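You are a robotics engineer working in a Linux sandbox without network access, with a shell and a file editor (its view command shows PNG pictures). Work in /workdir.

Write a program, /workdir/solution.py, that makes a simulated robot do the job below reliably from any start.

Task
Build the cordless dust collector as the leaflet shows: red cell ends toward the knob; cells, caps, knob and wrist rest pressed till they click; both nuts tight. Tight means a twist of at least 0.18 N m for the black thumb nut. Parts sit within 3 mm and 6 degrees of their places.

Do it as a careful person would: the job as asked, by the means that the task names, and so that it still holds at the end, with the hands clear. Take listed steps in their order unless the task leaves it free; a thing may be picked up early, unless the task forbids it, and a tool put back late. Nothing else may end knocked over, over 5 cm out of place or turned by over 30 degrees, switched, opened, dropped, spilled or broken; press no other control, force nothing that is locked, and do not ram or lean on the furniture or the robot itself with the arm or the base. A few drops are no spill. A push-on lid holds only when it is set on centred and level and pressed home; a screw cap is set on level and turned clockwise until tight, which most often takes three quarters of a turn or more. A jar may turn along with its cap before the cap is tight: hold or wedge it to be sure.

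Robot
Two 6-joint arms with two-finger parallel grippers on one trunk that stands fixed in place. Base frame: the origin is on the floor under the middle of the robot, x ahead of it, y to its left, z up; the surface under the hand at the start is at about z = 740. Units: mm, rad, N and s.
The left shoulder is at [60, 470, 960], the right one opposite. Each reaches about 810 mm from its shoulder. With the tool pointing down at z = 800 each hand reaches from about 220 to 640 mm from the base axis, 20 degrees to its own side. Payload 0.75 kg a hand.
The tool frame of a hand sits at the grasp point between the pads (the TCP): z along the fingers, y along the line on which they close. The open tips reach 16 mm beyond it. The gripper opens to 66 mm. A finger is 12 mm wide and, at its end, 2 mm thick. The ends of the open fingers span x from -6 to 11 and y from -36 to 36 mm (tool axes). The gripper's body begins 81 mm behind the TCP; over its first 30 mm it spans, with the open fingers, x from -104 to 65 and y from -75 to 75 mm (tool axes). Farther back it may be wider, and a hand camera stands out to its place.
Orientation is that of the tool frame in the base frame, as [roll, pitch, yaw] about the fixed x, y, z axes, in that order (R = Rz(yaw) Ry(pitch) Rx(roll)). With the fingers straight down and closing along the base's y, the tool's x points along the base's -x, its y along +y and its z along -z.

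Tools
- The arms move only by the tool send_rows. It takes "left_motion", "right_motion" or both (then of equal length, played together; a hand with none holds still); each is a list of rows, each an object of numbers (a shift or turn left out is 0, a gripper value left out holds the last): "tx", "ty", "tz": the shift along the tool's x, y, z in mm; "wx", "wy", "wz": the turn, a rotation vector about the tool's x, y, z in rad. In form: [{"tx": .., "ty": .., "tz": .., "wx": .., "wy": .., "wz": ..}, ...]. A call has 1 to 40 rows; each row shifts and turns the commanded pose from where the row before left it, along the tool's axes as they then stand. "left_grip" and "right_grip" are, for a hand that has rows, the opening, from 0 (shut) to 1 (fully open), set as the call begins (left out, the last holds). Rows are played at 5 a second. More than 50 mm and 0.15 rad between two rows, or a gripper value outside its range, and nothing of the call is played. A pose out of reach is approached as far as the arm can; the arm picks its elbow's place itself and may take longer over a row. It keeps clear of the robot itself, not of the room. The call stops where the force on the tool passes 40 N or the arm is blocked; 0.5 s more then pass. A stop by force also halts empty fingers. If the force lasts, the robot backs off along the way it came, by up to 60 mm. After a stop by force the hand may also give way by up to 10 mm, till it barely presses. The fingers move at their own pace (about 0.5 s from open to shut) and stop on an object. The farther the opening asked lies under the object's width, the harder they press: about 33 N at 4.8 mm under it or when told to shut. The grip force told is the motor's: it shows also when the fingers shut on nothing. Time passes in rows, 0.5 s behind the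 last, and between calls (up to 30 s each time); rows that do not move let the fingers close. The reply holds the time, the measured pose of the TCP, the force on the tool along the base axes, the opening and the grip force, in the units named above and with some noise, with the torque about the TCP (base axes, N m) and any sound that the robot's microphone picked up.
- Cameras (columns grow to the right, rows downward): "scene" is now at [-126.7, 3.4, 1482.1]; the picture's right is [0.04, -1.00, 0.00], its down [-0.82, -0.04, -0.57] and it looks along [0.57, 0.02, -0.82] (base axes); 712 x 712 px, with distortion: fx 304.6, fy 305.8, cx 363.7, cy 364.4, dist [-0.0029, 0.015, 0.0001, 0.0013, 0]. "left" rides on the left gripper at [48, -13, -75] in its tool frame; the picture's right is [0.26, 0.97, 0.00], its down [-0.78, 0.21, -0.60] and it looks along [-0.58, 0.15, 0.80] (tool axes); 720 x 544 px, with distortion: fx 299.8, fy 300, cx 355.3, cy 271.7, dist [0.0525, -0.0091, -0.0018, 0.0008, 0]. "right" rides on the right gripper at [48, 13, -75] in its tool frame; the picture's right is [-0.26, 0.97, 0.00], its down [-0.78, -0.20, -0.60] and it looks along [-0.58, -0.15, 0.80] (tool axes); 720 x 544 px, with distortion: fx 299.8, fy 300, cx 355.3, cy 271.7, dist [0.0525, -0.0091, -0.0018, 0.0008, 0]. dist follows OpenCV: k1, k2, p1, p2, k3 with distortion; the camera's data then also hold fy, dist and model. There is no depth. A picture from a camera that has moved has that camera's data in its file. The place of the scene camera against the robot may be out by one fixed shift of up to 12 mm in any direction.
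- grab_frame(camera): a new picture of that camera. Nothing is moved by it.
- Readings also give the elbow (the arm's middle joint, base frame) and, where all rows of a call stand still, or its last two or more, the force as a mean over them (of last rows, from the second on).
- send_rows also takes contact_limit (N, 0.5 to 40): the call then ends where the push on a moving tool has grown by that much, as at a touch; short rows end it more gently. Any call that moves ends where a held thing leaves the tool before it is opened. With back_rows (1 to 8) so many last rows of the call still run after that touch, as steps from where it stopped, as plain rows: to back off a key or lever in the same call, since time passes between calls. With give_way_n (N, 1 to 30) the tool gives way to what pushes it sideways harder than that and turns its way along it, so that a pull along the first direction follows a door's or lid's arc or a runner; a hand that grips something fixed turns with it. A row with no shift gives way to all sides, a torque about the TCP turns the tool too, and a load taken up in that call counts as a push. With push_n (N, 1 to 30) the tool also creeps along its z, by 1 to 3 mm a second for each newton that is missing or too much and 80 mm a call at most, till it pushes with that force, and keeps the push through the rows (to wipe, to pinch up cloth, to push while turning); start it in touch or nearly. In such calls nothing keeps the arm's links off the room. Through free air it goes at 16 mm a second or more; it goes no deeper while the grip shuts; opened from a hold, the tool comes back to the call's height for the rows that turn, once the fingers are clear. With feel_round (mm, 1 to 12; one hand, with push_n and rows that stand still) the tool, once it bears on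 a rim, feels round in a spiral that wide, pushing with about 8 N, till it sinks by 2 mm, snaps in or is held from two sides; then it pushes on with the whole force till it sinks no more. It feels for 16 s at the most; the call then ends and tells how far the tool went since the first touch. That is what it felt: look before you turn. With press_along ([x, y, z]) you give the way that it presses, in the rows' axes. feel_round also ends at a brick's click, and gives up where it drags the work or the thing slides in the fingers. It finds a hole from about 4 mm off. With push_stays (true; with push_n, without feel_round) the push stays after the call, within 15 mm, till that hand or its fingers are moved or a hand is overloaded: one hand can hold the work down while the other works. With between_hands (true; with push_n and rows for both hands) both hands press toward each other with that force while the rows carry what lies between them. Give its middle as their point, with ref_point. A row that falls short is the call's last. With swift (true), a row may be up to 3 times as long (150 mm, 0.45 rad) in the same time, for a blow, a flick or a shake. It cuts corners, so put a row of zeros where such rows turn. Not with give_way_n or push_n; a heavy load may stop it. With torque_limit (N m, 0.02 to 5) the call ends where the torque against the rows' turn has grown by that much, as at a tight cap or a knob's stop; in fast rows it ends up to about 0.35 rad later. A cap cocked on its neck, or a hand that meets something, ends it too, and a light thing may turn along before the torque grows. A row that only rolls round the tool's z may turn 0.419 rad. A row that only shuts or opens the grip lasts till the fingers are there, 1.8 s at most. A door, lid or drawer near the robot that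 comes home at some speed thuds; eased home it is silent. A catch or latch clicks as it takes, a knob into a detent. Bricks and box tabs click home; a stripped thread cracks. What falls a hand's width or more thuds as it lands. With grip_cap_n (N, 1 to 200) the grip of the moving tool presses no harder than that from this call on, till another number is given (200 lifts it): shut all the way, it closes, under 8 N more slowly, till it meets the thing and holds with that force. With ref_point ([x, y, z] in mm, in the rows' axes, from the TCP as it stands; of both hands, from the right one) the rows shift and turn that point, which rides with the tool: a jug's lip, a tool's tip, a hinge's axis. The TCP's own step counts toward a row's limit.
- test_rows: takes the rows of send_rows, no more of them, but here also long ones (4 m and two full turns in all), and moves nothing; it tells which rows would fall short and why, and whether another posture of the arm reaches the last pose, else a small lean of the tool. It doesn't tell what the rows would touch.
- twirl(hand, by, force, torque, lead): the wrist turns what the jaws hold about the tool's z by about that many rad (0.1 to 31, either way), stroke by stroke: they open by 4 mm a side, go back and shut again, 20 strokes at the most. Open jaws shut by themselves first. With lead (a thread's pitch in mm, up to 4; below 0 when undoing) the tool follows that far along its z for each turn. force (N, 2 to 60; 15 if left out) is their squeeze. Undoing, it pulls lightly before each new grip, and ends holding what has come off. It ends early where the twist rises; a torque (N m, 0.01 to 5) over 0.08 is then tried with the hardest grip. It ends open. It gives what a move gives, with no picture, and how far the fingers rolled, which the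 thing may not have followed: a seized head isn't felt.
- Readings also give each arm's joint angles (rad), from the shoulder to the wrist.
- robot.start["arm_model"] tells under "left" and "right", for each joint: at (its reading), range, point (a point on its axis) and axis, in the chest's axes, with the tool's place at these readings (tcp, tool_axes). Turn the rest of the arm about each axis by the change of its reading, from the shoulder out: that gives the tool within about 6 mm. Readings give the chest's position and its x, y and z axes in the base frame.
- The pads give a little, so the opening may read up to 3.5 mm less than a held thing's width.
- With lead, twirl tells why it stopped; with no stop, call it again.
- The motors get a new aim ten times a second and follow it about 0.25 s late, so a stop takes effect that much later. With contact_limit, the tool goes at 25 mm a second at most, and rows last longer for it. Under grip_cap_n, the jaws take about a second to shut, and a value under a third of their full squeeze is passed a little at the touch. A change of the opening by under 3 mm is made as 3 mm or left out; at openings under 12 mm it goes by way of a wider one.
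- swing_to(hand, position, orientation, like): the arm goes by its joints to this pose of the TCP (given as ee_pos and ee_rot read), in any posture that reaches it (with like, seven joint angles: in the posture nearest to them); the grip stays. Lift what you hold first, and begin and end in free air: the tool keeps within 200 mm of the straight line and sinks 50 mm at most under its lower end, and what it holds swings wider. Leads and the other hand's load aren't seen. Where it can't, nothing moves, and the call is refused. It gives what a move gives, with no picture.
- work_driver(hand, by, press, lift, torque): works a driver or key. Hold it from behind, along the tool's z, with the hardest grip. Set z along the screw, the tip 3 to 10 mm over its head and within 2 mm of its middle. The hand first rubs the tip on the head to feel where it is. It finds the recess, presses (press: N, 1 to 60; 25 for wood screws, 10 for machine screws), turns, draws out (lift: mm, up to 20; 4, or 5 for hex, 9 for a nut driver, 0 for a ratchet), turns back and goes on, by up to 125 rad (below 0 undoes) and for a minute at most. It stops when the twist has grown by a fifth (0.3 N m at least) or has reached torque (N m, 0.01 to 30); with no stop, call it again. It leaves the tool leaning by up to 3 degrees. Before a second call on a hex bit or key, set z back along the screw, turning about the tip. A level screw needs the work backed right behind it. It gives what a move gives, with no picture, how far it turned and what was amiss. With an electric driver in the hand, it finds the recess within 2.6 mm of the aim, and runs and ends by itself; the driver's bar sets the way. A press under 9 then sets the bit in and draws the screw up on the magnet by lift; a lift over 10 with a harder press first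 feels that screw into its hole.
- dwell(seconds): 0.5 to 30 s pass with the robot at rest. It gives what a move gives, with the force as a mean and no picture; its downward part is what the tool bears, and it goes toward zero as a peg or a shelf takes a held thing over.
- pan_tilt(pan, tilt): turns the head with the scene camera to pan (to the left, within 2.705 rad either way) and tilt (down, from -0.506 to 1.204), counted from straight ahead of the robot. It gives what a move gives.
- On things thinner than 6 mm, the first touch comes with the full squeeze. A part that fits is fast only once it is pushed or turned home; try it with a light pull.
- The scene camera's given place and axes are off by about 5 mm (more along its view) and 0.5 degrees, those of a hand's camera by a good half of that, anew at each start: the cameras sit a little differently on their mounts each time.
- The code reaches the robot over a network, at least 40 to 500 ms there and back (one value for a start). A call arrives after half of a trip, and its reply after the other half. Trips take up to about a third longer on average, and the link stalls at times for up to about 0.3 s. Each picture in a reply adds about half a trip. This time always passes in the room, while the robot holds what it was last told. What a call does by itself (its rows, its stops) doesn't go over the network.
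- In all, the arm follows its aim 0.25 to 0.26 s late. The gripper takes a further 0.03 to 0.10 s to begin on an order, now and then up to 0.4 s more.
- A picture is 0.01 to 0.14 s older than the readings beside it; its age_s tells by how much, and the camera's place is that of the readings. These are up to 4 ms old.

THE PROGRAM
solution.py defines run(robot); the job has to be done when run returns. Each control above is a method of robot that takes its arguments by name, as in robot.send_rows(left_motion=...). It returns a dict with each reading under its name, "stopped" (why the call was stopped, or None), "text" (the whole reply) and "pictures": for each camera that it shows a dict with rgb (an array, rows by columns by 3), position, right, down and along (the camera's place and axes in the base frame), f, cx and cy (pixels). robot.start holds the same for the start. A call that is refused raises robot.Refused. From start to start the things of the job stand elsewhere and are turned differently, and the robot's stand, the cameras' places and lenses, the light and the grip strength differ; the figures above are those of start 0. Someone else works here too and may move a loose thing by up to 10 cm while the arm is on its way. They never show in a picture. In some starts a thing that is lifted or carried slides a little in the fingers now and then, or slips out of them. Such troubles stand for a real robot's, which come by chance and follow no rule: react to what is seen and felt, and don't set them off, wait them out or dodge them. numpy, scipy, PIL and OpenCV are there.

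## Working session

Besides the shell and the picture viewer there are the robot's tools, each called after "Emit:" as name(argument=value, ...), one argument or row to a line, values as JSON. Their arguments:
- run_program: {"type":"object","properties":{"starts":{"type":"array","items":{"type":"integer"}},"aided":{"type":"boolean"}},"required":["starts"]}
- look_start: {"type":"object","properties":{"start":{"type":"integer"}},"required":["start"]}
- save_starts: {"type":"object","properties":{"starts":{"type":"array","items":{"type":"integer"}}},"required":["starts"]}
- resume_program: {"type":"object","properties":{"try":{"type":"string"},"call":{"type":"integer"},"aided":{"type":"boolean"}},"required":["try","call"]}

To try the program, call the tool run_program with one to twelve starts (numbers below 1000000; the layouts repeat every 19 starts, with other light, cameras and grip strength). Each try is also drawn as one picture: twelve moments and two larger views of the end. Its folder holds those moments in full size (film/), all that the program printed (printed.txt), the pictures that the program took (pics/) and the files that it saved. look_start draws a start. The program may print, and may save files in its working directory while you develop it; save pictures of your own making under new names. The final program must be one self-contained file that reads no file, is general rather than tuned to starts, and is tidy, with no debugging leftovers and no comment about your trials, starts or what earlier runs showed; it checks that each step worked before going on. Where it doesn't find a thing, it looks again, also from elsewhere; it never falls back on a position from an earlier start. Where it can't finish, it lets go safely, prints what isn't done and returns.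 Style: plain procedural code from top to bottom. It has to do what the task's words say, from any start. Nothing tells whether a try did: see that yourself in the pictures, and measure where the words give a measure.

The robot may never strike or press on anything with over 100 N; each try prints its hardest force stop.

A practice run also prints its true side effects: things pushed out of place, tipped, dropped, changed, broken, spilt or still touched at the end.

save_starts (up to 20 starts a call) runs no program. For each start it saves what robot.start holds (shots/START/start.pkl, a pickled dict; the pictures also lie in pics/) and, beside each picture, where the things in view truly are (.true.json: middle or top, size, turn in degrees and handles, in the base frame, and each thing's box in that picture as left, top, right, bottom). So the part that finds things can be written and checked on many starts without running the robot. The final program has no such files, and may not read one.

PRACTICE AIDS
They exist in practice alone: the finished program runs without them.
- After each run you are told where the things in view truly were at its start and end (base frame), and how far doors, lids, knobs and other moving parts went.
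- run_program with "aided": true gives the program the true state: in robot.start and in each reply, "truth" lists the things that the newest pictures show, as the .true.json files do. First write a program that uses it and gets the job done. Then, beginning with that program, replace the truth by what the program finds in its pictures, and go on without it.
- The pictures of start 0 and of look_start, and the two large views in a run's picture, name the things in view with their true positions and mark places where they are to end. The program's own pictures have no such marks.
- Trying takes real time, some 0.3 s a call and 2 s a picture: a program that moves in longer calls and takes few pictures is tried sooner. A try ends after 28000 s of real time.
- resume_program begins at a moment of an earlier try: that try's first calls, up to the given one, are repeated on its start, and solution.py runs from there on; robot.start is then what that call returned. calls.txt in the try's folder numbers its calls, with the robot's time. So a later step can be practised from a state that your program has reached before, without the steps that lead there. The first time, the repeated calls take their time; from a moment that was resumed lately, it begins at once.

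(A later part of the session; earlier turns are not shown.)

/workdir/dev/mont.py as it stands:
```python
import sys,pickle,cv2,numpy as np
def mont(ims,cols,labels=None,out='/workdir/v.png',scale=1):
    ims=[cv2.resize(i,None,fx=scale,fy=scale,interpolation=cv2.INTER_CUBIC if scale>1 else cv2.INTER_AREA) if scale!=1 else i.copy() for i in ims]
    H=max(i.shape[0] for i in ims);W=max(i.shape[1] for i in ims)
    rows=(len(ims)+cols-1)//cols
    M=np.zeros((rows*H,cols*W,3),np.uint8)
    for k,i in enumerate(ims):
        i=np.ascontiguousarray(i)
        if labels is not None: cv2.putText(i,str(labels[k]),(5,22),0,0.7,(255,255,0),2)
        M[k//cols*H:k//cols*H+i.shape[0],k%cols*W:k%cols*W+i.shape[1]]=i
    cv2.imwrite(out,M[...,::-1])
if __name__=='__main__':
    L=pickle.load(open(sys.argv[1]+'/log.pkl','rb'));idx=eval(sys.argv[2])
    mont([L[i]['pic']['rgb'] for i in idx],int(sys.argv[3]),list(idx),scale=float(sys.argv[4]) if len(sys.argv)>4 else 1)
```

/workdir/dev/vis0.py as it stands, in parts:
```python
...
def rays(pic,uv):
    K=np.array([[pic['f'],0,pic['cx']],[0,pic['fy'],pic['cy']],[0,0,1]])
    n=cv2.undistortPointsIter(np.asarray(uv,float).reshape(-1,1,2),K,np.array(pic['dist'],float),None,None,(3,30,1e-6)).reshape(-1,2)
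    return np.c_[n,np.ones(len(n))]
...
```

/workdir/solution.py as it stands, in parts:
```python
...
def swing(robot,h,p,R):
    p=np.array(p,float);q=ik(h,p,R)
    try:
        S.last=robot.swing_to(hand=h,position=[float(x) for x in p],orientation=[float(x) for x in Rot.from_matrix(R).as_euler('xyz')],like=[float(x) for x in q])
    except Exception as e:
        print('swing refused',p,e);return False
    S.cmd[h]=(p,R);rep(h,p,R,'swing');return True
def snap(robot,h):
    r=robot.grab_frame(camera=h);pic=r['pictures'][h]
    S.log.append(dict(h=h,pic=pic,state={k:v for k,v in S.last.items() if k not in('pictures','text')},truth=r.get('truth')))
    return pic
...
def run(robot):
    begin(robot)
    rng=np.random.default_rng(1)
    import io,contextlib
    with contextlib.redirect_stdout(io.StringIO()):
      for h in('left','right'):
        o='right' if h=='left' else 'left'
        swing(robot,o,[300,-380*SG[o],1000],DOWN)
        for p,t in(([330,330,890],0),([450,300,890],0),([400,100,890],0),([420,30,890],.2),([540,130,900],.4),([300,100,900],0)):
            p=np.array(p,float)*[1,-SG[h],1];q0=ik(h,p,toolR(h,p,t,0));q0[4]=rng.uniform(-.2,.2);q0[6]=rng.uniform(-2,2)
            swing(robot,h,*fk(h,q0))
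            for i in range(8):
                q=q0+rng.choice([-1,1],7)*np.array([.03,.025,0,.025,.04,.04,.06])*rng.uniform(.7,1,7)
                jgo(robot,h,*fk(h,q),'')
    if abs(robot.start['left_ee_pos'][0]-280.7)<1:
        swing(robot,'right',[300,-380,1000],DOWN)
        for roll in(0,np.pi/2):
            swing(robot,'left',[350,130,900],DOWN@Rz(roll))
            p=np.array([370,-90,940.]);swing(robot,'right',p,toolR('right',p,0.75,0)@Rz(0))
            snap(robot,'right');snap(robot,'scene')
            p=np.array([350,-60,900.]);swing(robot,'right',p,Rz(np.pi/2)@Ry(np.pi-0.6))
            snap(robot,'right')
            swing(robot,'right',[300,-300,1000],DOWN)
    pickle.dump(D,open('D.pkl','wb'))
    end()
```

View /workdir/v.png

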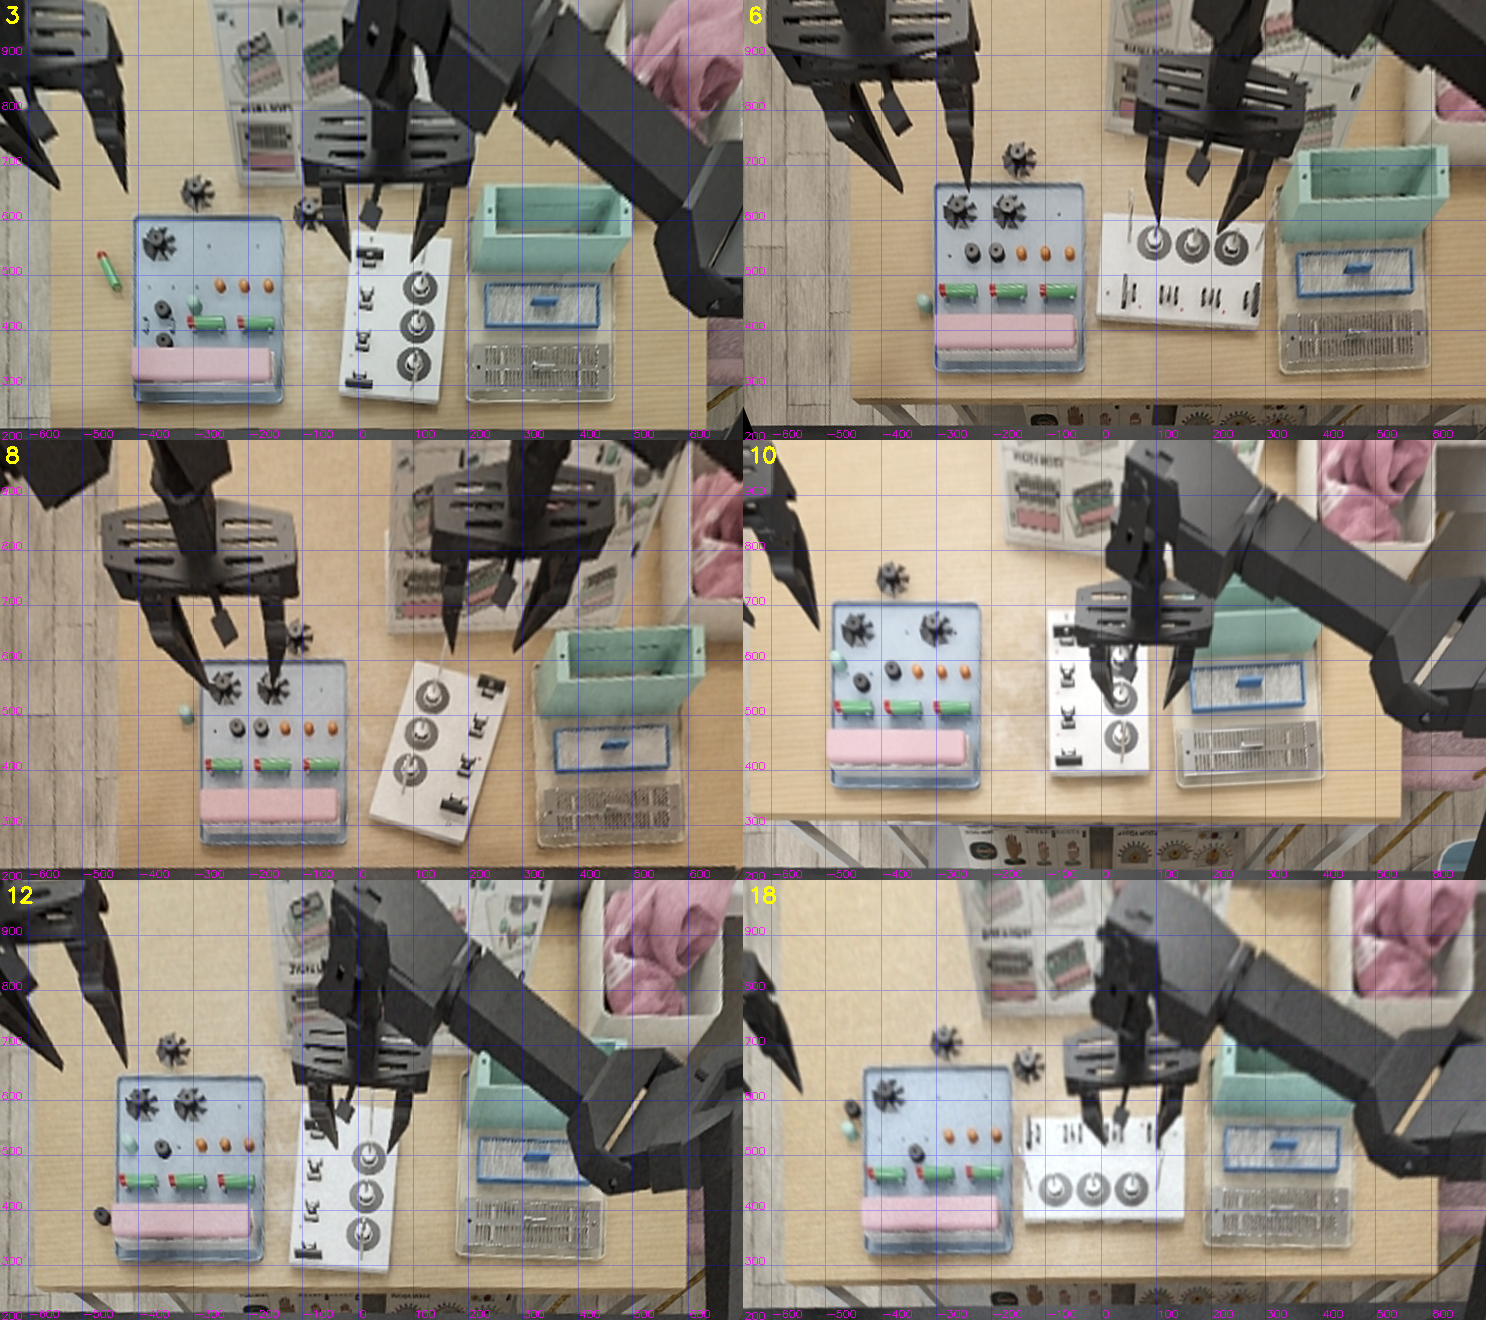

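```bash
mkdir -p /workdir/src; cd /workdir/src; cat > a_geometry.py <<'E'
"""Build the cordless dust collector with two soft arms and their cameras.

The scene camera finds the parts roughly. Shape models fitted to the hand cameras' pictures place them exactly, on the
table and in the fingers, and pictures of the base calibrate the arms. Poses are 4 x 4 matrices in mm and rad.
"""
import cv2
import numpy as np
from scipy.optimize import least_squares
from scipy.spatial import ConvexHull
from scipy.spatial.transform import Rotation

HANDS = ('left', 'right')
TABLE = 740.0
PI = np.pi


class Trouble(Exception):
    """A step that could not be done."""


# ---------------------------------------------------------------- poses

def at(x=0.0, y=0.0, z=0.0):
    return np.array([[1, 0, 0, x], [0, 1, 0, y], [0, 0, 1, z], [0, 0, 0, 1.0]])


def rx(angle):
    c, s = np.cos(angle), np.sin(angle)
    return np.array([[1, 0, 0, 0], [0, c, -s, 0], [0, s, c, 0], [0, 0, 0, 1.0]])


def ry(angle):
    c, s = np.cos(angle), np.sin(angle)
    return np.array([[c, 0, s, 0], [0, 1, 0, 0], [-s, 0, c, 0], [0, 0, 0, 1.0]])


def rz(angle):
    c, s = np.cos(angle), np.sin(angle)
    return np.array([[c, -s, 0, 0], [s, c, 0, 0], [0, 0, 1, 0], [0, 0, 0, 1.0]])


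def pose_of(vector):
    """Pose from a shift and a rotation vector."""
    pose = at(*vector[:3])
    pose[:3, :3] = cv2.Rodrigues(np.array(vector[3:], float))[0]
    return pose


def vector_of(pose):
    return np.r_[pose[:3, 3], Rotation.from_matrix(pose[:3, :3]).as_rotvec()]


def inv(pose):
    back = np.eye(4)
    back[:3, :3] = pose[:3, :3].T
    back[:3, 3] = -pose[:3, :3].T @ pose[:3, 3]
    return back


def apply(pose, points):
    return np.asarray(points, float) @ pose[:3, :3].T + pose[:3, 3]


def yaw_of(pose):
    return np.arctan2(pose[1, 0], pose[0, 0])


def wrap(angle):
    return (angle + PI) % (2 * PI) - PI


def norm(vectors):
    return np.linalg.norm(vectors, axis=-1)


def apart(a, b):
    """Level distance between two poses."""
    return norm(a[:2, 3] - b[:2, 3])


E
cat > b_arm.py <<'E'
# ---------------------------------------------------------------- arms

SHOULDER = {'left': np.array([60, 470, 960.0]), 'right': np.array([60, -470, 960.0])}
SIDE = {'left': -1, 'right': 1}
UPPER_ARM, FOREARM, WRIST = (59.55, 0, 300.0), 300.0, 199.8
LOWEST = np.array([-2.9, -1.7, 0.30, -2.0, 0.22, -2.97])
HIGHEST = np.array([2.9, 1.18, 2.9, 2.0, 2.12, 2.97])
STIFFNESS = np.array([40, 130, 230, 10, 37, 10.0])
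FULL_OPENING = 66.0

arms = {}


def joint_frames(hand, q):
    s = SIDE[hand]
    frames = [at(*SHOULDER[hand])]
    for link in (rz(s * q[0]), ry(q[1]) @ at(*UPPER_ARM), ry(q[2]) @ at(z=FOREARM), rz(s * q[3]), ry(q[4]),
                 rz(s * q[5]) @ at(z=WRIST)):
        frames.append(frames[-1] @ link)
    return frames


def forward(hand, q):
    return joint_frames(hand, q)[-1]


def joints_for(hand, pose):
    """Joint angles with the elbow up and the wrist bent down, or None out of reach."""
    x, y, z = pose[:3, 3] - WRIST * pose[:3, 2] - SHOULDER[hand]
    upper, crank = np.hypot(UPPER_ARM[0], UPPER_ARM[2]), np.arctan2(UPPER_ARM[0], UPPER_ARM[2])
    cosine = (x * x + y * y + z * z - upper ** 2 - FOREARM ** 2) / (2 * upper * FOREARM)
    if abs(cosine) > 1:
        return None
    waist, bend = np.arctan2(y, x), np.arccos(cosine)
    lift = np.arctan2(np.hypot(x, y), z) - np.arctan2(FOREARM * np.sin(bend), upper + FOREARM * cosine)
    m = (rz(waist) @ ry(lift + bend)).T[:3, :3] @ pose[:3, :3]
    s = SIDE[hand]
    return np.array([s * waist, lift - crank, bend + crank, s * np.arctan2(m[1, 2], m[0, 2]),
                     np.arccos(np.clip(m[2, 2], -1, 1)), s * np.arctan2(m[2, 1], -m[2, 0])])


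def jacobian(hand, q):
    """Motion of the TCP (m, rad) per joint."""
    frames, s = joint_frames(hand, q), SIDE[hand]
    axes = np.array([s * f[:3, 2] if j in (0, 3, 5) else f[:3, 1] for j, f in enumerate(frames[:6])])
    levers = (frames[6][:3, 3] - np.array([f[:3, 3] for f in frames[:6]])) / 1000
    return np.c_[np.cross(axes, levers), axes].T


def readings_for(hand, pose):
    """What the joints read when the tool truly has this pose, or None if the arm cannot take it."""
    q = joints_for(hand, pose)
    if q is None:
        return None
    q = q - arms[hand]['offset']
    return q if np.all((q > LOWEST) & (q < HIGHEST)) else None


def tool(hand):
    """Where the tool truly is."""
    return forward(hand, arms[hand]['q'] + arms[hand]['offset'])


def note(reply):
    for hand, arm in arms.items():
        pose = at(*reply[hand + '_ee_pos'])
        pose[:3, :3] = Rotation.from_euler('xyz', reply[hand + '_ee_rot']).as_matrix()
        q = joints_for(hand, pose)
        arm['q'] = np.delete(reply[hand + '_joint angles'], 2) if q is None else q
        arm['opening'] = reply[hand + '_opening']
        arm['force'] = np.array(reply[hand + '_wrist_force'])
    return reply


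def sag(q):
    return np.array([0, 6.0 + 20 * np.sin(q[1] + 0.2), 11, 0, 1, 0]) / 1000


def friction(q):
    """How far each joint's aim has to lead before the joint moves."""
    return np.array([3.0, 7.4 + 8.5 * np.sin(q[1] + 0.2), 7.5, 4.0, 3.8, 6.5]) / 1000


def swing(robot, hand, q):
    """Go through free air by the joints; afterwards the commanded pose is known exactly."""
    arm = arms[hand]
    aim = forward(hand, q - sag(q))
    note(robot.swing_to(hand=hand, position=aim[:3, 3].tolist(), like=np.insert(q, 2, 0).tolist(),
                        orientation=Rotation.from_matrix(aim[:3, :3]).as_euler('xyz').tolist()))
    arm.update(aim=aim, trim=np.zeros(6), synced=True)


def play(robot, hand, aims, opening=None, **options):
    """Send commanded poses as rows; returns the last reply."""
    arm = arms[hand]
    rows, last = [], arm['aim']
    for aim in aims:
        step = vector_of(inv(last) @ aim)
        count = int(max(norm(step[:3]) / 48, norm(step[3:]) / 0.145)) + 1
        start = last
        for i in range(1, count + 1):
            pose = start @ pose_of(step * i / count)
            rows.append(dict(zip(('tx', 'ty', 'tz', 'wx', 'wy', 'wz'), vector_of(inv(last) @ pose).tolist())))
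            last = pose
    if opening is not None:
        options[hand + '_grip'] = float(np.clip(opening / FULL_OPENING, 0, 1))
    heard = ''
    for i in range(0, len(rows), 40):
        reply = note(robot.send_rows(**{hand + '_motion': rows[i:i + 40]}, **options))
        heard += reply['text']
        arm['aim'] = last
        if reply['stopped']:
            arm.update(aim=forward(hand, arm['q']), synced=False)
            break
    return dict(reply, text=heard)


def follow(robot, hand, path, opening=None, free=True, **options):
    """Lead the joints along a path, ahead of their sag and friction. In free air, learn from where they stop."""
    arm = arms[hand]
    start, aims = arm['q'], []
    for before, q in zip([start] + path, path):
        way = np.clip((q - before) / 0.001, -1, 1)
        aims.append(forward(hand, q - sag(q) + friction(q) * way + arm['trim']))
    reply = play(robot, hand, aims, opening, **options)
    if free and not reply['stopped']:
        short = path[-1] - arm['q']
        moved = abs(arm['q'] - start) > 0.0008
        driven = abs(way) > 0.99
        arm['trim'] = np.clip(arm['trim'] + np.where(moved, 0.6 * short, 0.0015 * way) * driven, -0.03, 0.03)
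    return reply


def line(hand, goal, step):
    """Joint readings along the straight way to a pose."""
    start = tool(hand)
    change = vector_of(inv(start) @ goal)
    count = int(max(norm(change[:3]) / step, norm(change[3:]) / 0.1)) + 1
    path = [joints_for(hand, start @ pose_of(change * i / count)) for i in range(1, count + 1)]
    if any(q is None for q in path):
        raise Trouble('a pose is out of reach')
    path = np.unwrap([arms[hand]['q']] + [q - arms[hand]['offset'] for q in path], axis=0)
    return list(path[1:])


def glide(robot, hand, goal, step=25.0, **options):
    return follow(robot, hand, line(hand, goal, step), **options)


def settle(robot, hand, goal, within, tries=5):
    """Correct until the TCP is that near its goal sideways; height counts less."""
    for _ in range(tries):
        if norm((goal[:3, 3] - tool(hand)[:3, 3]) * [1, 1, 0.35]) < within:
            break
        glide(robot, hand, goal)


def fingers(robot, hand, opening, **options):
    """Move the fingers with the arm at rest."""
    arm = arms[hand]
    rest = forward(hand, arm['q'] - sag(arm['q']) + arm['trim'])
    return play(robot, hand, [rest] * 3, opening, **options)


E
cat > c_shapes.py <<'E'
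# ---------------------------------------------------------------- shapes, as sets of convex solids

def solid(points, colour, traced=True):
    """A convex solid; its outline is looked for in pictures if it is traced."""
    points = np.array(points, float)
    hull = ConvexHull(points)
    planes = hull.equations
    face, corner = np.nonzero(hull.neighbors > np.arange(len(planes))[:, None])
    sides = np.stack([planes[face], planes[hull.neighbors[face, corner]]], 1)
    ends = points[np.c_[hull.simplices[face, (corner + 1) % 3], hull.simplices[face, (corner + 2) % 3]]]
    bent = (sides[:, 0, :3] * sides[:, 1, :3]).sum(1) < 0.9999
    centre = (points.min(0) + points.max(0)) / 2
    return dict(planes=np.unique(planes.round(5), axis=0), ends=ends[bent], sides=sides[bent], colour=colour,
                traced=traced, points=points[hull.vertices], centre=centre, radius=norm(points - centre).max())


def block(x, y, levels, colour, traced=True):
    """A solid round (x, y) with rectangular sections, given as (half length, half width, height)."""
    return solid([(x + a * i, y + b * j, z) for a, b, z in levels for i in (-1, 1) for j in (-1, 1)], colour, traced)


def box(x, y, half_x, half_y, low, high, colour, traced=True):
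    return block(x, y, [(half_x, half_y, low), (half_x, half_y, high)], colour, traced)


def rings(x, y, levels, count=32):
    return [(x + r * np.cos(a), y + r * np.sin(a), z) for r, z in levels for a in np.arange(count) * 2 * PI / count]


def drum(x, y, radius, low, high, colour, traced=True):
    return solid(rings(x, y, [(radius, low), (radius, high)], 48 if radius > 20 else 32), colour, traced)


MOTOR_ROW, CELL_ROW, MIDDLE = 40.7, -54.7, -18.0
SHAFTS = [(MIDDLE + 69 * k, MOTOR_ROW) for k in (-1, 0, 1)]
STUDS = [(MIDDLE + 114 * k, MOTOR_ROW) for k in (-1, 1)]
BAYS = [(MIDDLE + 75 * k, CELL_ROW) for k in (-1, 0, 1)]
SPINDLE = (127.5, CELL_ROW)
PLATE = 20.0


def base_shape():
    """The origin is the middle of the plate's top, x points to the knob and y to the motors."""
    shape = [box(0, 0, 145, 90, -PLATE, 0, 'white'), drum(*SPINDLE, 2.9, 0, 10, 'steel', False)]
    for x, y in SHAFTS:
        shape += [drum(x, y, 31.2, 0, 0.1, 'dark'), drum(x, y, 15.2, 0, 1, 'steel', False),
                  drum(x, y, 13, 0, 12, 'steel', False), drum(x, y, 3, 0, 37, 'steel', False)]
    for x, y in BAYS:
        shape += [box(x + 12.25, -74, 4, 1, 0, 0.1, 'red'), box(x + 12.25, -74, 1, 4, 0, 0.1, 'red')]
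        for clip in (x - 24.4, x + 24.4):
            shape += [box(clip, y, 2.9, 12.36, 0, 3.7, 'dark')]
            shape += [box(clip, y + side, 2.9, 1.32, 0, 13.3, 'dark') for side in (-11.04, 11.04)]
    for k in (-1, 1):
        shape += [box(MIDDLE + 37.5 * k, CELL_ROW, 2.34, 7.7, 0, 17.9, 'dark'),
                  box(MIDDLE + 115.9 * k, CELL_ROW, 3.8, 24.5, 0, 16.9, 'dark')]
    return shape + [drum(x, y, 3, 0, 87, 'steel', False) for x, y in STUDS]


SHAPES = {'base': base_shape()}

# A finger in the tool's axes, y counted from its pad.
FINGER_TIP = [(-1.94, 0, 17.29), (7.76, 0, 17.29), (7.76, 2.48, 17.29), (-1.94, 2.48, 17.29)]
FINGER = FINGER_TIP + [(-26.14, 6.67, -50), (17.94, 23.03, -32), (21, 0, -36), (-16, 23, -32)]
FINGER_ROOT = [(x, y, z) for x, z in ((-27, -50), (21, -32), (31, -50), (24, -68), (-27, -68)) for y in (-4, 26)]


def finger_points(points, opening, side):
    return (np.array(points, float) + [0, opening / 2, 0]) * [1, side, 1]


E
cat > d_vision.py <<'E'
# ---------------------------------------------------------------- pictures

# The hand cameras in the tool's axes as drawn; the fingertips in their pictures tell where they truly sit.
MOUNT = {'left': pose_of([48.1, -12.74, -74.6, -0.5434, -0.4187, 1.2638]),
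         'right': pose_of([48.47, 12.92, -74.94, -0.4481, -0.5827, 1.7585])}

# Weights of red, green and blue that come out higher on a colour than on what lies around it.
TINT = {'dark': (-0.33, -0.34, -0.33), 'hole': (-0.33, -0.34, -0.33), 'white': (-1, 0, 1), 'red': (0.8, -0.8, 0),
        'orange': (0.8, 0, -0.8), 'green': (-0.9, 1.5, -0.6), 'mint': (-2, 2, 0), 'pink': (1.6, -2.4, 0.8),
        'blue': (-1, 0, 1), 'face': (0, 0, 0), 'steel': (0, 0, 0), 'grey': (0, 0, 0)}

things = []


def project(view, points):
    """Pixels of points given in the camera's axes."""
    depth = np.maximum(points[..., 2], 1e-3)
    x, y = points[..., 0] / depth, points[..., 1] / depth
    k1, k2, p1, p2, k3 = view['dist']
    r2 = np.minimum(x * x + y * y, 3.0)
    bulge = 1 + r2 * (k1 + r2 * (k2 + r2 * k3))
    return np.stack([view['f'] * (x * bulge + 2 * p1 * x * y + p2 * (r2 + 2 * x * x)) + view['cx'],
                     view['fy'] * (y * bulge + p1 * (r2 + 2 * y * y) + 2 * p2 * x * y) + view['cy']], -1)


def pixels(view, points):
    return project(view, apply(inv(view['camera']), points))


def sample(image, spots, outside=None):
    border = dict(borderMode=cv2.BORDER_REPLICATE) if outside is None else dict(borderValue=outside)
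    return cv2.remap(image, spots.astype(np.float32), None, cv2.INTER_LINEAR, **border)


def finger_mask(view, mount, opening):
    mask = np.zeros(view['rgb'].shape[:2], np.uint8)
    for side in (-1, 1):
        for piece in (FINGER, FINGER_ROOT):
            points = apply(inv(mount), finger_points(piece, opening, side))
            points = np.vstack([points + (other - points) * t for other in points for t in (0, 0.25, 0.5)])
            spots = project(view, points[points[:, 2] > 3]).clip(-3000, 3000)
            cv2.fillConvexPoly(mask, cv2.convexHull(spots.astype(np.int32)), 1)
    return cv2.dilate(mask, np.ones((9, 9)))


def view_of(picture, hand=None):
    """A picture with its camera's true pose and a mask over the fingers."""
    view = dict(picture, hand=hand, camera=at(*picture['position']))
    u, _, vt = np.linalg.svd(np.array([picture['right'], picture['down'], picture['along']]).T)
    view['camera'][:3, :3] = u @ vt
    view['smooth'] = cv2.GaussianBlur(picture['rgb'].astype(np.float32), (0, 0), 0.6)
    view['mask'] = np.zeros(picture['rgb'].shape[:2], np.uint8)
    if hand:
        arm = arms[hand]
        q = joints_for(hand, view['camera'] @ inv(MOUNT[hand]))
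        if q is not None and abs(q - arm['q']).max() < 0.05:
            arm['q'] = q
        view.update(q=arm['q'], camera=tool(hand) @ arm['mount'], mask=finger_mask(view, arm['mount'], arm['opening']))
    return view


def look(robot, camera):
    return view_of(robot.grab_frame(camera=camera)['pictures'][camera], camera if camera in HANDS else None)


def finger_edges(view, mount):
    """Pixels along three sharp edges of each open finger, and the outward directions there."""
    points, along, signs = [], [], []
    for side in (1, -1):
        corners = finger_points(FINGER, FULL_OPENING, side)
        for a, b, shares, sign in ((0, 4, np.linspace(0.03, 0.9, 14), -1), (0, 1, np.linspace(0.2, 0.8, 6), 1),
                                   (2, 5, np.linspace(0.03, 0.6, 14), 1)):
            points += [corners[a] + (corners[b] - corners[a]) * t for t in shares]
            along += [(corners[b] - corners[a]) * 0.01 * sign * side] * len(shares)
    spots = project(view, apply(inv(mount), points))
    way = project(view, apply(inv(mount), np.add(points, along))) - spots
    return np.array(points), spots, np.c_[way[:, 1], -way[:, 0]] / norm(way)[:, None]


def find_mount(view, hand):
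    """Where a hand's camera sits, from its picture of the open fingers; also the share of edges that agree."""
    light = view['rgb'].max(2).astype(np.float32)
    points, _, outward = finger_edges(view, MOUNT[hand])
    steps = np.arange(-9, 9.1, 0.75)
    shifts = np.array(np.meshgrid(steps, steps, steps)).reshape(3, -1).T
    spots = project(view, apply(inv(MOUNT[hand]), points - shifts[:, None]))
    soft = cv2.GaussianBlur(light, (0, 0), 1.5)
    rise = sample(soft, spots + 4 * outward) - sample(soft, spots - 4 * outward)
    found = np.r_[shifts[rise.clip(0, 60).mean(1).argmax()], 0, 0, 0]

    def mount(v):
        return at(*v[:3]) @ MOUNT[hand] @ pose_of(np.r_[0, 0, 0, v[3:]])

    for width in (10, 6, 4, 3, 2):
        _, spots, outward = finger_edges(view, mount(found))
        steps = np.arange(-width - 1, width + 1.01, 0.25)
        profile = sample(cv2.GaussianBlur(light, (0, 0), 0.7), spots[:, None] + outward[:, None] * steps[:, None])
        rise = profile[:, 8:] - profile[:, :-8]
        edge, clear = spots + outward * steps[4:-4][rise.argmax(1), None], rise.max(1) > 30

        def errors(v):
            miss = ((finger_edges(view, mount(v))[1] - edge) * outward).sum(1) * clear
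            return np.r_[miss, v[:3] / 12, v[3:] / 0.02]

        fitted = least_squares(errors, found, loss='cauchy', f_scale=width / 4, x_scale=[1, 1, 1, 0.01, 0.01, 0.01])
        found = fitted.x
    return mount(found), np.mean(clear & (abs(fitted.fun[:-6]) < 1))


def first_hit(shape, origin, rays):
    """Along each ray, the distance to the nearest solid (in ray lengths) and that solid's number."""
    nearest, which = np.full(len(rays), np.inf), np.full(len(rays), -1)
    units = rays / norm(rays)[:, None]
    for number, piece in enumerate(shape):
        to_centre = piece['centre'] - origin
        near = np.nonzero(to_centre @ to_centre - (units @ to_centre) ** 2 < piece['radius'] ** 2)[0]
        if len(near):
            slope = rays[near] @ piece['planes'][:, :3].T + 1e-12
            cut = -(piece['planes'][:, :3] @ origin + piece['planes'][:, 3]) / slope
            enter, leave = np.where(slope < 0, cut, -np.inf).max(1), np.where(slope > 0, cut, np.inf).min(1)
            hit = (enter < leave) & (enter > 0) & (enter < nearest[near])
            nearest[near[hit]], which[near[hit]] = enter[hit], number
    return nearest, which


def colour_seen(thing, pose, origin, points):
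    """The colour that the model of the scene shows toward each point, and whether it is the thing's own."""
    nearest, colour, own = np.full(len(points), np.inf), np.full(len(points), '', 'U8'), np.zeros(len(points), bool)
    for other, place in [(thing, pose)] + [(t, t['pose']) for t in things if t is not thing and t['pose'] is not None]:
        shape = SHAPES[other['kind']]
        eye = apply(inv(place), origin)
        distance, which = first_hit(shape, eye, apply(inv(place), points) - eye)
        closer = distance < nearest
        nearest[closer], own[closer] = distance[closer], other is thing
        colour[closer] = np.array([piece['colour'] for piece in shape])[which[closer]]
    return colour, own, nearest


def outline(view, thing, pose, gap=5.0, masked=True):
    """Points on the visible outlines of a thing's colours, with their pixels and the outward directions there."""
    to_camera = inv(view['camera']) @ pose
    eye = inv(to_camera)[:3, 3]
    ends, bulge, colour = [], [], []
    for piece in SHAPES[thing['kind']]:
        if piece['traced']:
            facing = piece['sides'][..., :3] @ eye + piece['sides'][..., 3] > 0
            rim = facing[:, 0] != facing[:, 1]
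            ends.append(piece['ends'][rim])
            bulge.append(piece['sides'][rim, :, :3].sum(1))
            colour += [piece['colour']] * rim.sum()
    ends, bulge, colour = np.vstack(ends), np.vstack(bulge), np.array(colour)
    along = ends[:, 1] - ends[:, 0]
    middle = ends.mean(1) - eye
    length = np.minimum(norm(np.cross(along, middle)) / norm(middle) ** 2 * view['f'] / gap, 50)
    marks = np.arange(0.5, length.sum())
    edge = np.searchsorted(np.cumsum(length), marks)
    points = ends[edge, 1] - along[edge] * ((np.cumsum(length)[edge] - marks) / length[edge])[:, None]
    out = np.cross(points - eye, along[edge])
    out *= (np.sign((out * bulge[edge]).sum(1)) * norm(points - eye) / view['f'] / (norm(out) + 1e-9))[:, None]
    local = apply(to_camera, points)
    spots = project(view, local)
    keep = (local[:, 2] > 20) & (norm(local[:, :2]) < 1.7 * local[:, 2])
    if masked and len(spots):
        keep &= sample(view['mask'], spots[None], outside=9)[0] == 0
    points, out, spots, colour, along = points[keep], out[keep], spots[keep], colour[edge][keep], along[edge][keep]
    probes = apply(pose, np.vstack([points - 0.1 * out, points - 1.3 * out, points + 1.3 * out]))
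    seen, own, reach = [np.reshape(a, (3, -1)) for a in colour_seen(thing, pose, view['camera'][:3, 3], probes)]
    keep = own[0] & (reach[0] > 0.93) & (seen[0] == colour) & (seen[1] == colour) & (seen[2] != colour)
    way = project(view, apply(to_camera, points + 0.1 * along / norm(along)[:, None])) - spots
    normal = np.c_[-way[:, 1], way[:, 0]] / (norm(way)[:, None] + 1e-12)
    normal *= np.sign((normal * (project(view, apply(to_camera, points + out)) - spots)).sum(1))[:, None]
    tint = np.array([TINT[c] for c in colour[keep]], np.float32).reshape(-1, 3)
    return dict(points=points[keep], spots=spots[keep], normal=normal[keep], tint=tint, colour=colour[keep])


def contrast(inside, outside, tint):
    """How much more the inside has of a tint than the outside; without a tint, how much they differ at all."""
    change = inside - outside
    tinted = np.where(tint.any(-1), (change * tint).sum(-1), norm(change) * 0.6)
    return tinted / (np.maximum(inside.mean(-1), outside.mean(-1)) + 30)


def scan(view, thing, poses, blur):
    """The one among many poses at which the thing's outline agrees best with the picture."""
    poses = np.array(poses)
    edges = outline(view, thing, poses[len(poses) // 2], gap=8, masked=False)
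    if len(edges['points']) < 6:
        return poses[len(poses) // 2]
    pick = slice(None, None, len(edges['points']) // 300 + 1)
    to_camera = inv(view['camera']) @ poses
    spots = project(view, edges['points'][pick] @ to_camera[:, :3, :3].transpose(0, 2, 1) + to_camera[:, None, :3, 3])
    soft, reach = cv2.GaussianBlur(view['smooth'], (0, 0), blur), edges['normal'][pick] * (1 + blur)
    agree = contrast(sample(soft, spots - reach), sample(soft, spots + reach), edges['tint'][pick]).clip(0, 0.25)
    return poses[(agree * (sample(view['mask'], spots, outside=9) == 0)).sum(1).argmax()]


def find_edges(view, edges, width):
    """How far out along its normal each outline point's edge lies in the picture, and whether there is one."""
    steps = np.arange(-width - 1.5, width + 1.51, 0.5)
    spots = edges['spots'][:, None] + edges['normal'][:, None] * steps[:, None]
    profile = cv2.remap(view['smooth'], spots.astype(np.float32), None, cv2.INTER_CUBIC, borderMode=cv2.BORDER_REPLICATE)
    tint, steps = edges['tint'][:, None], steps[2:-2]
    change = profile[:, :-4] - profile[:, 4:]
    sharp = np.where(tint.any(-1), (change * tint).sum(-1), norm(change))
    strength = contrast(profile[:, :-4], profile[:, 4:], tint)
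    peak = (sharp[:, 1:-1] >= sharp[:, :-2]) & (sharp[:, 1:-1] > sharp[:, 2:])
    peak &= sample(view['mask'], spots[:, 3:-3], outside=9) == 0
    worth = peak * strength[:, 1:-1].clip(0, 0.3) * np.exp(-0.5 * (steps[1:-1] / (1.2 * width)) ** 2)
    row, best = np.arange(len(worth)), worth.argmax(1) + 1
    before, top, after = sharp[row, best - 1], sharp[row, best], sharp[row, best + 1]
    offset = steps[best] + 0.25 * np.clip((before - after) / (before - 2 * top + after - 1e-9), -2, 2)
    return offset, worth.max(1) > 0.045


def fit(view, thing, pose, doubt, widths=(8, 5, 3, 2)):
    """Refine a pose, doubted by so much along and about its own axes, until its outline lies on the picture's edges.

    Returns the pose, the share and the number of outline points that agree, and how firmly they fix the pose.
    """
    prior, doubt = pose, np.array(doubt, float)
    agree, firmness = np.zeros(1, bool), np.zeros((6, 6))
    for width in widths:
        edges = outline(view, thing, pose)
        if len(edges['points']) < 8:
            return dict(pose=prior, share=0.0, count=0, firmness=np.zeros((6, 6)))
        offset, clear = find_edges(view, edges, width)
        points, normal = edges['points'], edges['normal']
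        target = edges['spots'] + normal * offset[:, None]
        for _ in range(4):
            to_camera = inv(view['camera']) @ pose
            nudged = [points] + [points + 0.01 * e for e in np.eye(3)] + [points + 1e-4 * np.cross(e, points) for e in np.eye(3)]
            miss = ((project(view, apply(to_camera, nudged)) - target) * normal).sum(-1)
            slopes = (miss[1:] - miss[0]).T / np.repeat([0.01, 1e-4], 3)
            weight = clear / (1 + (miss[0] / (0.25 * width)) ** 2) / (0.4 * width) ** 2
            firmness = slopes.T @ (slopes * weight[:, None])
            pull = slopes.T @ (weight * miss[0]) + vector_of(inv(prior) @ pose) / doubt ** 2
            pose = pose @ pose_of(-np.linalg.solve(firmness + np.diag(doubt ** -2), pull))
        agree = clear & (abs(miss[0]) < 1.2)
    return dict(pose=pose, share=agree.mean(), count=agree.sum(), firmness=firmness)


E
cat > /workdir/dev/build.py <<'E'
import glob,sys
def core(): return ''.join(open(f).read() for f in sorted(glob.glob('/workdir/src/?_*.py')))
if __name__=='__main__':
    s=core()
    for f in sys.argv[1:]: s+='\n'+open(f).read()
    open('/workdir/solution.py','w').write(s.rstrip()+'\n')
E
cat > /workdir/dev/off.py <<'E'
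import sys,pickle,time,json,glob;sys.path.insert(0,'/workdir/dev')
import build
from mont import mont
exec(compile(build.core(),'core','exec'))
np.set_printoptions(suppress=True,linewidth=170,precision=2)
def newarms():
    for h in HANDS: arms[h]=dict(offset=np.zeros(6),mount=MOUNT[h],trim=np.zeros(6))
def overlay(view,thing,pose,sc=1,mask=True,im=None):
    e=outline(view,thing,pose,gap=3)
    if im is None:
        im=cv2.resize(view['rgb'],None,fx=sc,fy=sc,interpolation=cv2.INTER_CUBIC)
        if mask:
            c,_=cv2.findContours(cv2.resize(view['mask'],None,fx=sc,fy=sc),cv2.RETR_LIST,cv2.CHAIN_APPROX_NONE);cv2.drawContours(im,c,-1,(255,255,0),1)
    if len(e['spots']):
        o,c=find_edges(view,e,2)
        for u,k in zip(e['spots'],c&(abs(o)<1.2)): cv2.circle(im,tuple(np.round((u+.5)*sc-.5).astype(int)),1 if sc>1 else 0,(0,255,0) if k else (255,0,255),-1)
    return im
E
cd /workdir/dev; cat > t1.py <<'E'
from off import *
newarms();ims=[]
for s in range(19):
    d=pickle.load(open(f'../shots/{s}/start.pkl','rb'));note(d);o=[]
    for h in HANDS:
        arms[h]['mount']=MOUNT[h];q0=arms[h]['q'].copy();t=time.time();v=view_of(d['pictures'][h],h);m,sh=find_mount(v,h);e=vector_of(inv(MOUNT[h])@m)
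        o.append(f"{m[:3,3]-MOUNT[h][:3,3]} {np.degrees(e[3:])} {sh:.2f} dq {abs(arms[h]['q']-q0).max()*1000:.1f}")
        if s==0: M0={**globals().get('M0',{}),h:m}
    if s<5:print(s,*o,round(time.time()-t,2))
L=pickle.load(open('../runs/004_start0/log.pkl','rb'));B=at(431,62,760)@rz(np.radians(-88));base=dict(kind='base',pose=B);things.append(base)
arms['left']['mount']=M0['left']
for i in range(15):
    note(L[i]['state']);v=view_of(L[i]['pic'],'left');t=time.time()
    a=np.arange(-.15,.151,.015);C=v['camera']
    P=scan(v,base,[C@pose_of([0,0,0,x,y,z])@inv(C)@B for z in(-.06,-.03,0,.03,.06) for x in a for y in a],2)
    r=fit(v,base,P,[15,15,15,.1,.1,.1],(16,10,6,4,3,2));e=vector_of(inv(B)@r['pose'])
    print(i,e[:3],np.degrees(e[3:]),round(r['share'],2),r['count'],np.sqrt(np.diag(np.linalg.inv(r['firmness']+1e-6*np.eye(6))))*[1,1,1,57,57,57],round(time.time()-t,2))
    if i in(0,6,12,14): ims.append(overlay(v,base,r['pose']))
for l in pickle.load(open('../runs/005_start0/log.pkl','rb'))[2:4]:
    note(l['state']);v=view_of(l['pic'],'left');ims.append(overlay(v,base,B))
mont(ims,2)
E
python3 t1.py
```

```text
0 [-3.51 -3.05  3.2 ] [-0.28  0.    0.3 ] 0.97 dq 1.9 [ 1.94 -1.35 -2.72] [-0.38 -0.31 -0.05] 0.99 dq 4.6 0.17
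1 [-1.18  2.46 -0.75] [0.02 0.09 0.16] 0.97 dq 3.0 [-3.76  0.02  3.85] [-0.    0.01 -0.17] 0.96 dq 2.0 0.13
2 [ 0.1  -0.85 -1.1 ] [-0.07  0.36 -0.28] 1.00 dq 2.0 [ 0.84  2.85 -0.54] [-0.12  0.09  0.03] 0.99 dq 3.2 0.13
3 [-0.71 -4.16 -1.63] [-0.16  0.29 -0.05] 0.99 dq 1.8 [-2.49 -0.62 -1.75] [-0.14  0.08  0.09] 0.99 dq 7.8 0.15
4 [-0.55 -0.8   3.99] [0.14 0.03 0.11] 0.96 dq 2.7 [ 1.87  0.78 -0.66] [-0.14 -0.37  0.08] 0.96 dq 4.2 0.15
0 [ 1.4  -1.74 -2.19] [-1.98 -1.84  2.52] 0.99 460 [0.05 0.06 0.1  0.1  0.06 0.03] 0.14
1 [ 0.78 -2.33 -2.55] [-2.15 -1.83  2.51] 0.98 439 [0.06 0.06 0.11 0.1  0.07 0.03] 0.14
2 [ 4.26 -1.17 -0.83] [-1.7  -1.81  2.43] 0.94 408 [0.05 0.06 0.11 0.1  0.07 0.03] 0.13
3 [-0.87 -4.25 -4.14] [-2.51 -1.63  2.28] 0.98 382 [0.05 0.06 0.13 0.11 0.07 0.04] 0.13
4 [ 1.43 -3.55 -2.94] [-2.12 -1.41  2.1 ] 0.91 343 [0.05 0.07 0.15 0.11 0.07 0.04] 0.12
5 [0.22 3.39 1.05] [-1.51 -1.77  2.92] 0.94 425 [0.04 0.04 0.05 0.06 0.04 0.02] 0.15
6 [-1.62  1.84 -0.39] [-1.84 -1.73  2.86] 0.93 407 [0.04 0.03 0.05 0.05 0.04 0.02] 0.15
7 [-4.3   5.34 -0.99] [-1.26 -1.6   3.21] 0.93 352 [0.04 0.03 0.1  0.1  0.05 0.02] 0.15
8 [-5.71  1.73 -3.42] [-2.1  -1.35  3.04] 0.96 347 [0.04 0.03 0.07 0.09 0.05 0.02] 0.14
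9 [-7.64 -1.04 -5.4 ] [-2.27 -1.69  2.89] 0.91 200 [0.04 0.07 0.15 0.12 0.09 0.04] 0.11
10 [-1.59  3.15 -0.9 ] [-1.64 -1.35  2.86] 0.88 445 [0.04 0.04 0.05 0.05 0.05 0.03] 0.16
11 [-4.29 -0.6  -3.23] [-2.09 -1.3   2.73] 0.91 331 [0.04 0.05 0.07 0.07 0.05 0.03] 0.15
12 [-1.21  2.87 -1.3 ] [-1.51 -1.21  2.84] 0.95 369 [0.03 0.05 0.06 0.07 0.05 0.03] 0.13
13 [-5.   -2.27 -4.02] [-2.12 -1.1   2.69] 0.93 300 [0.04 0.06 0.08 0.05 0.05 0.04] 0.19
14 [ 1.34 -0.2   0.19] [-1.78 -1.4   2.57] 0.9 222 [0.05 0.04 0.07 0.07 0.06 0.04] 0.12
```

View /workdir/v.png

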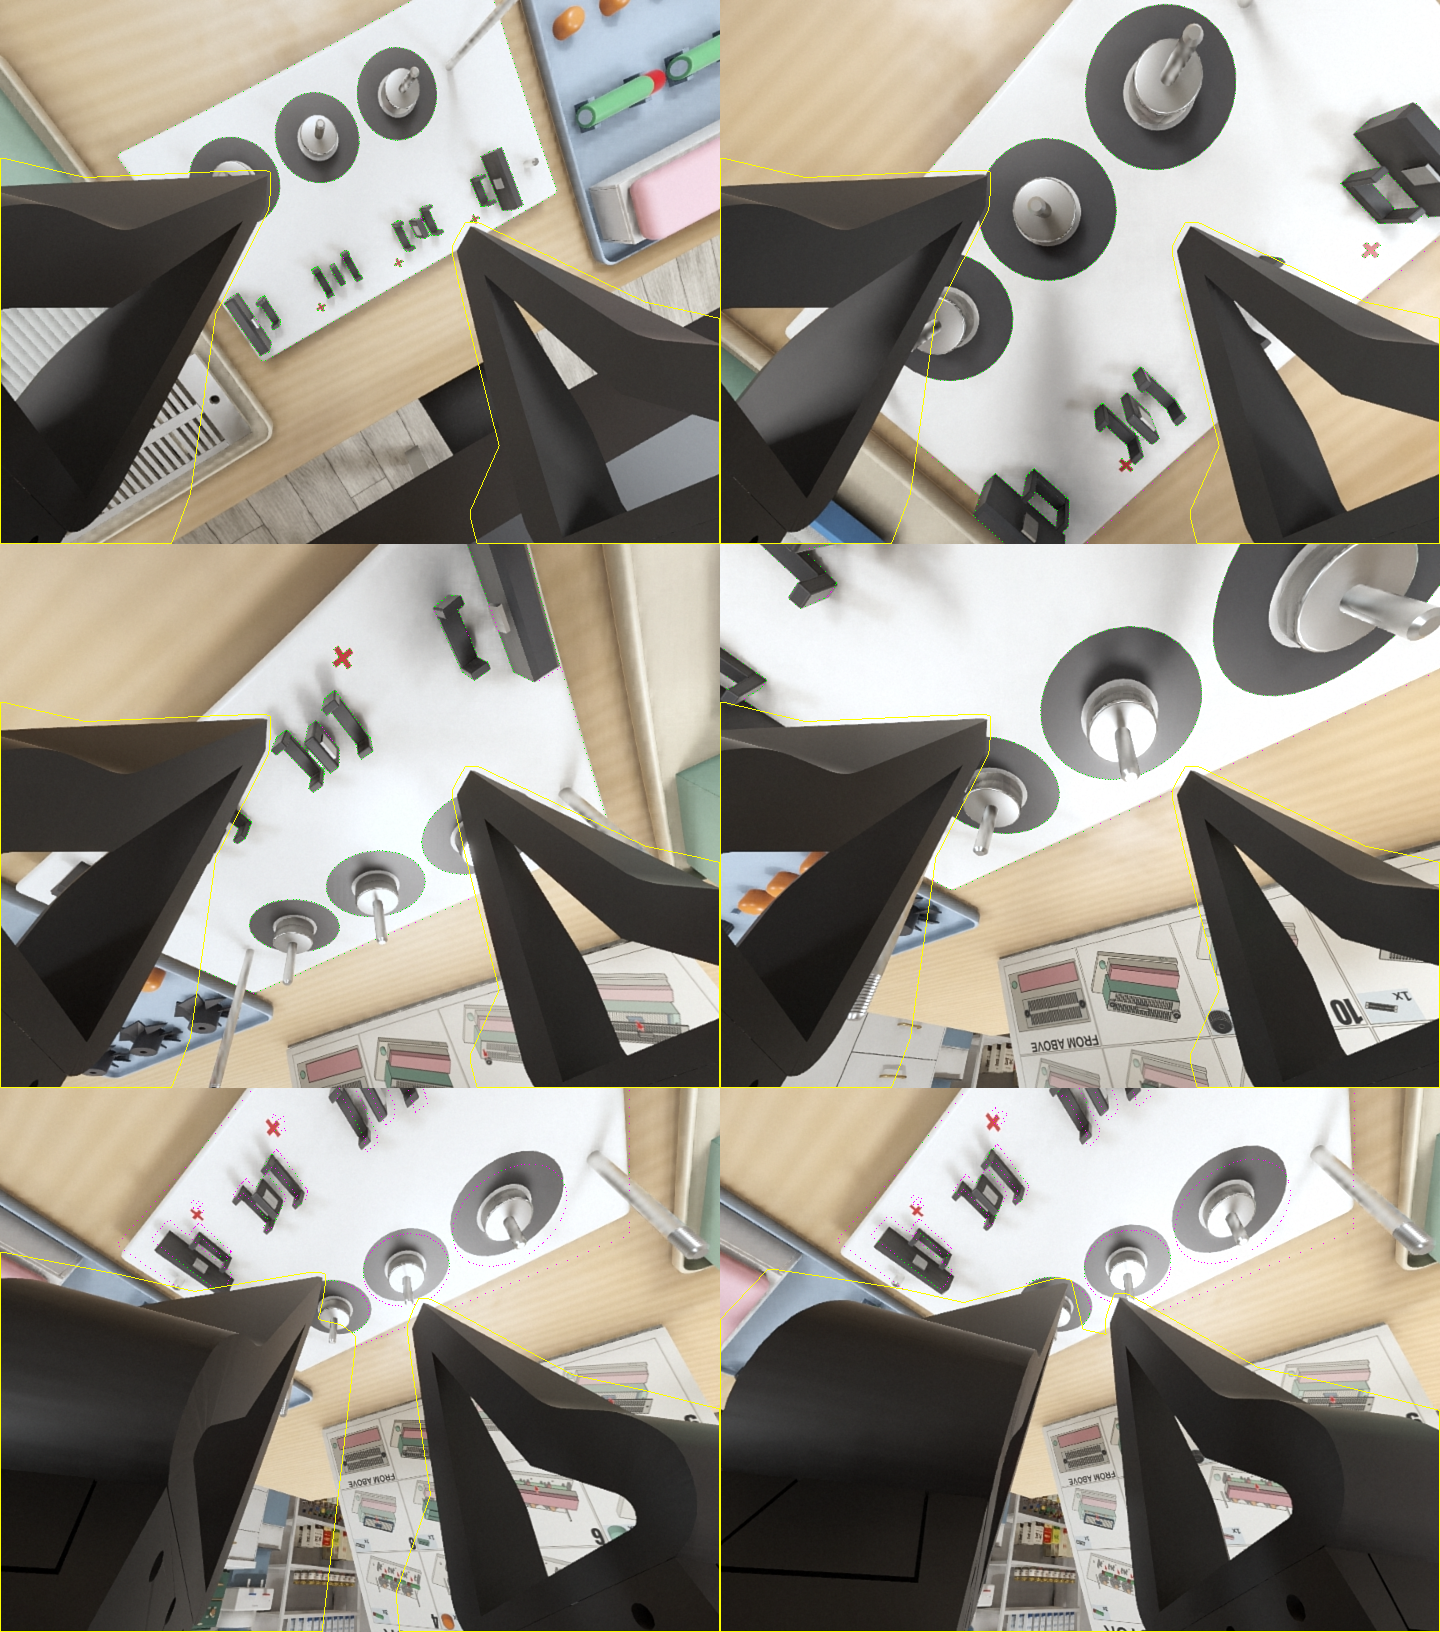

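```bash
cd /workdir/dev; python3 - <<'E'
import re
p='/workdir/src/c_shapes.py';s=open(p).read()
s=s.replace("(21, 0, -36), (-16, 23, -32)","(17, 5, -32), (-18, 23, -32)").replace("for y in (-4, 26)]","for y in (8, 25)]")
s=s.replace("shape = [box(0, 0, 145, 90, -PLATE, 0, 'white'), drum(*SPINDLE, 2.9, 0, 10, 'steel', False)]","shape = [block(0, 0, [(145, 90, -PLATE), (145, 90, -3), (144.1, 89.1, -0.9), (142, 87, 0)], 'white'),\n             drum(*SPINDLE, 2.9, 0, 10, 'steel', False)]")
open(p,'w').write(s)
from off import *
newarms()
L=pickle.load(open('../runs/004_start0/log.pkl','rb'));D=[];Q=[]
for l in L:
    h=l['h'];note(l['state']);q=arms[h]['q'].copy();v=view_of(l['pic'],h);D.append(vector_of(inv(forward(h,q))@forward(h,v['q'])));Q.append(q-np.delete(l['state'][h+'_joint angles'],2))
D=np.array(D)*[1,1,1,1e3,1e3,1e3];print(D[:21].mean(0),D[:21].std(0),D[21:].mean(0),D[21:].std(0));print(np.mean(Q,0)*1e3,np.std(Q,0)*1e3)
print(L[0]['pic']['position'],L[0]['pic']['right'],L[0]['state']['left_ee_pos'])
Cs={h:[] for h in HANDS}
for s in range(19):
    d=pickle.load(open(f'../shots/{s}/start.pkl','rb'));note(d)
    for h in HANDS: Cs[h].append(vector_of(inv(MOUNT[h])@inv(forward(h,np.delete(d[h+'_joint angles'],2)))@view_of(d['pictures'][h])['camera'])*[1,1,1,1e3,1e3,1e3])
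for h in HANDS: print(np.mean(Cs[h],0),np.std(Cs[h],0))
E
```

```text
[ 0.17  0.01  0.22  0.37 -0.04 -1.12] [0.25 0.3  0.35 1.75 1.52 0.56] [ 0.03  0.03  0.23 -0.33  0.56 -0.64] [0.7  0.62 0.23 1.56 1.43 0.77]
[ -0.24  -0.23  -0.13 -95.98   1.33 -93.86] [  0.73   0.83   1.27 529.51   4.68 548.04]
[ 426.5  120.7 1003.4] [-0.39 -0.9   0.2 ] [408.1, 109.2, 915.8]
[-0.03  0.07 -0.02 -0.64  0.61 -0.78] [0.21 0.39 0.49 0.89 1.31 1.22]
[ 0.14  0.1  -0.05 -0.58 -0.02  0.95] [0.47 0.63 0.49 1.21 1.19 1.33]
```

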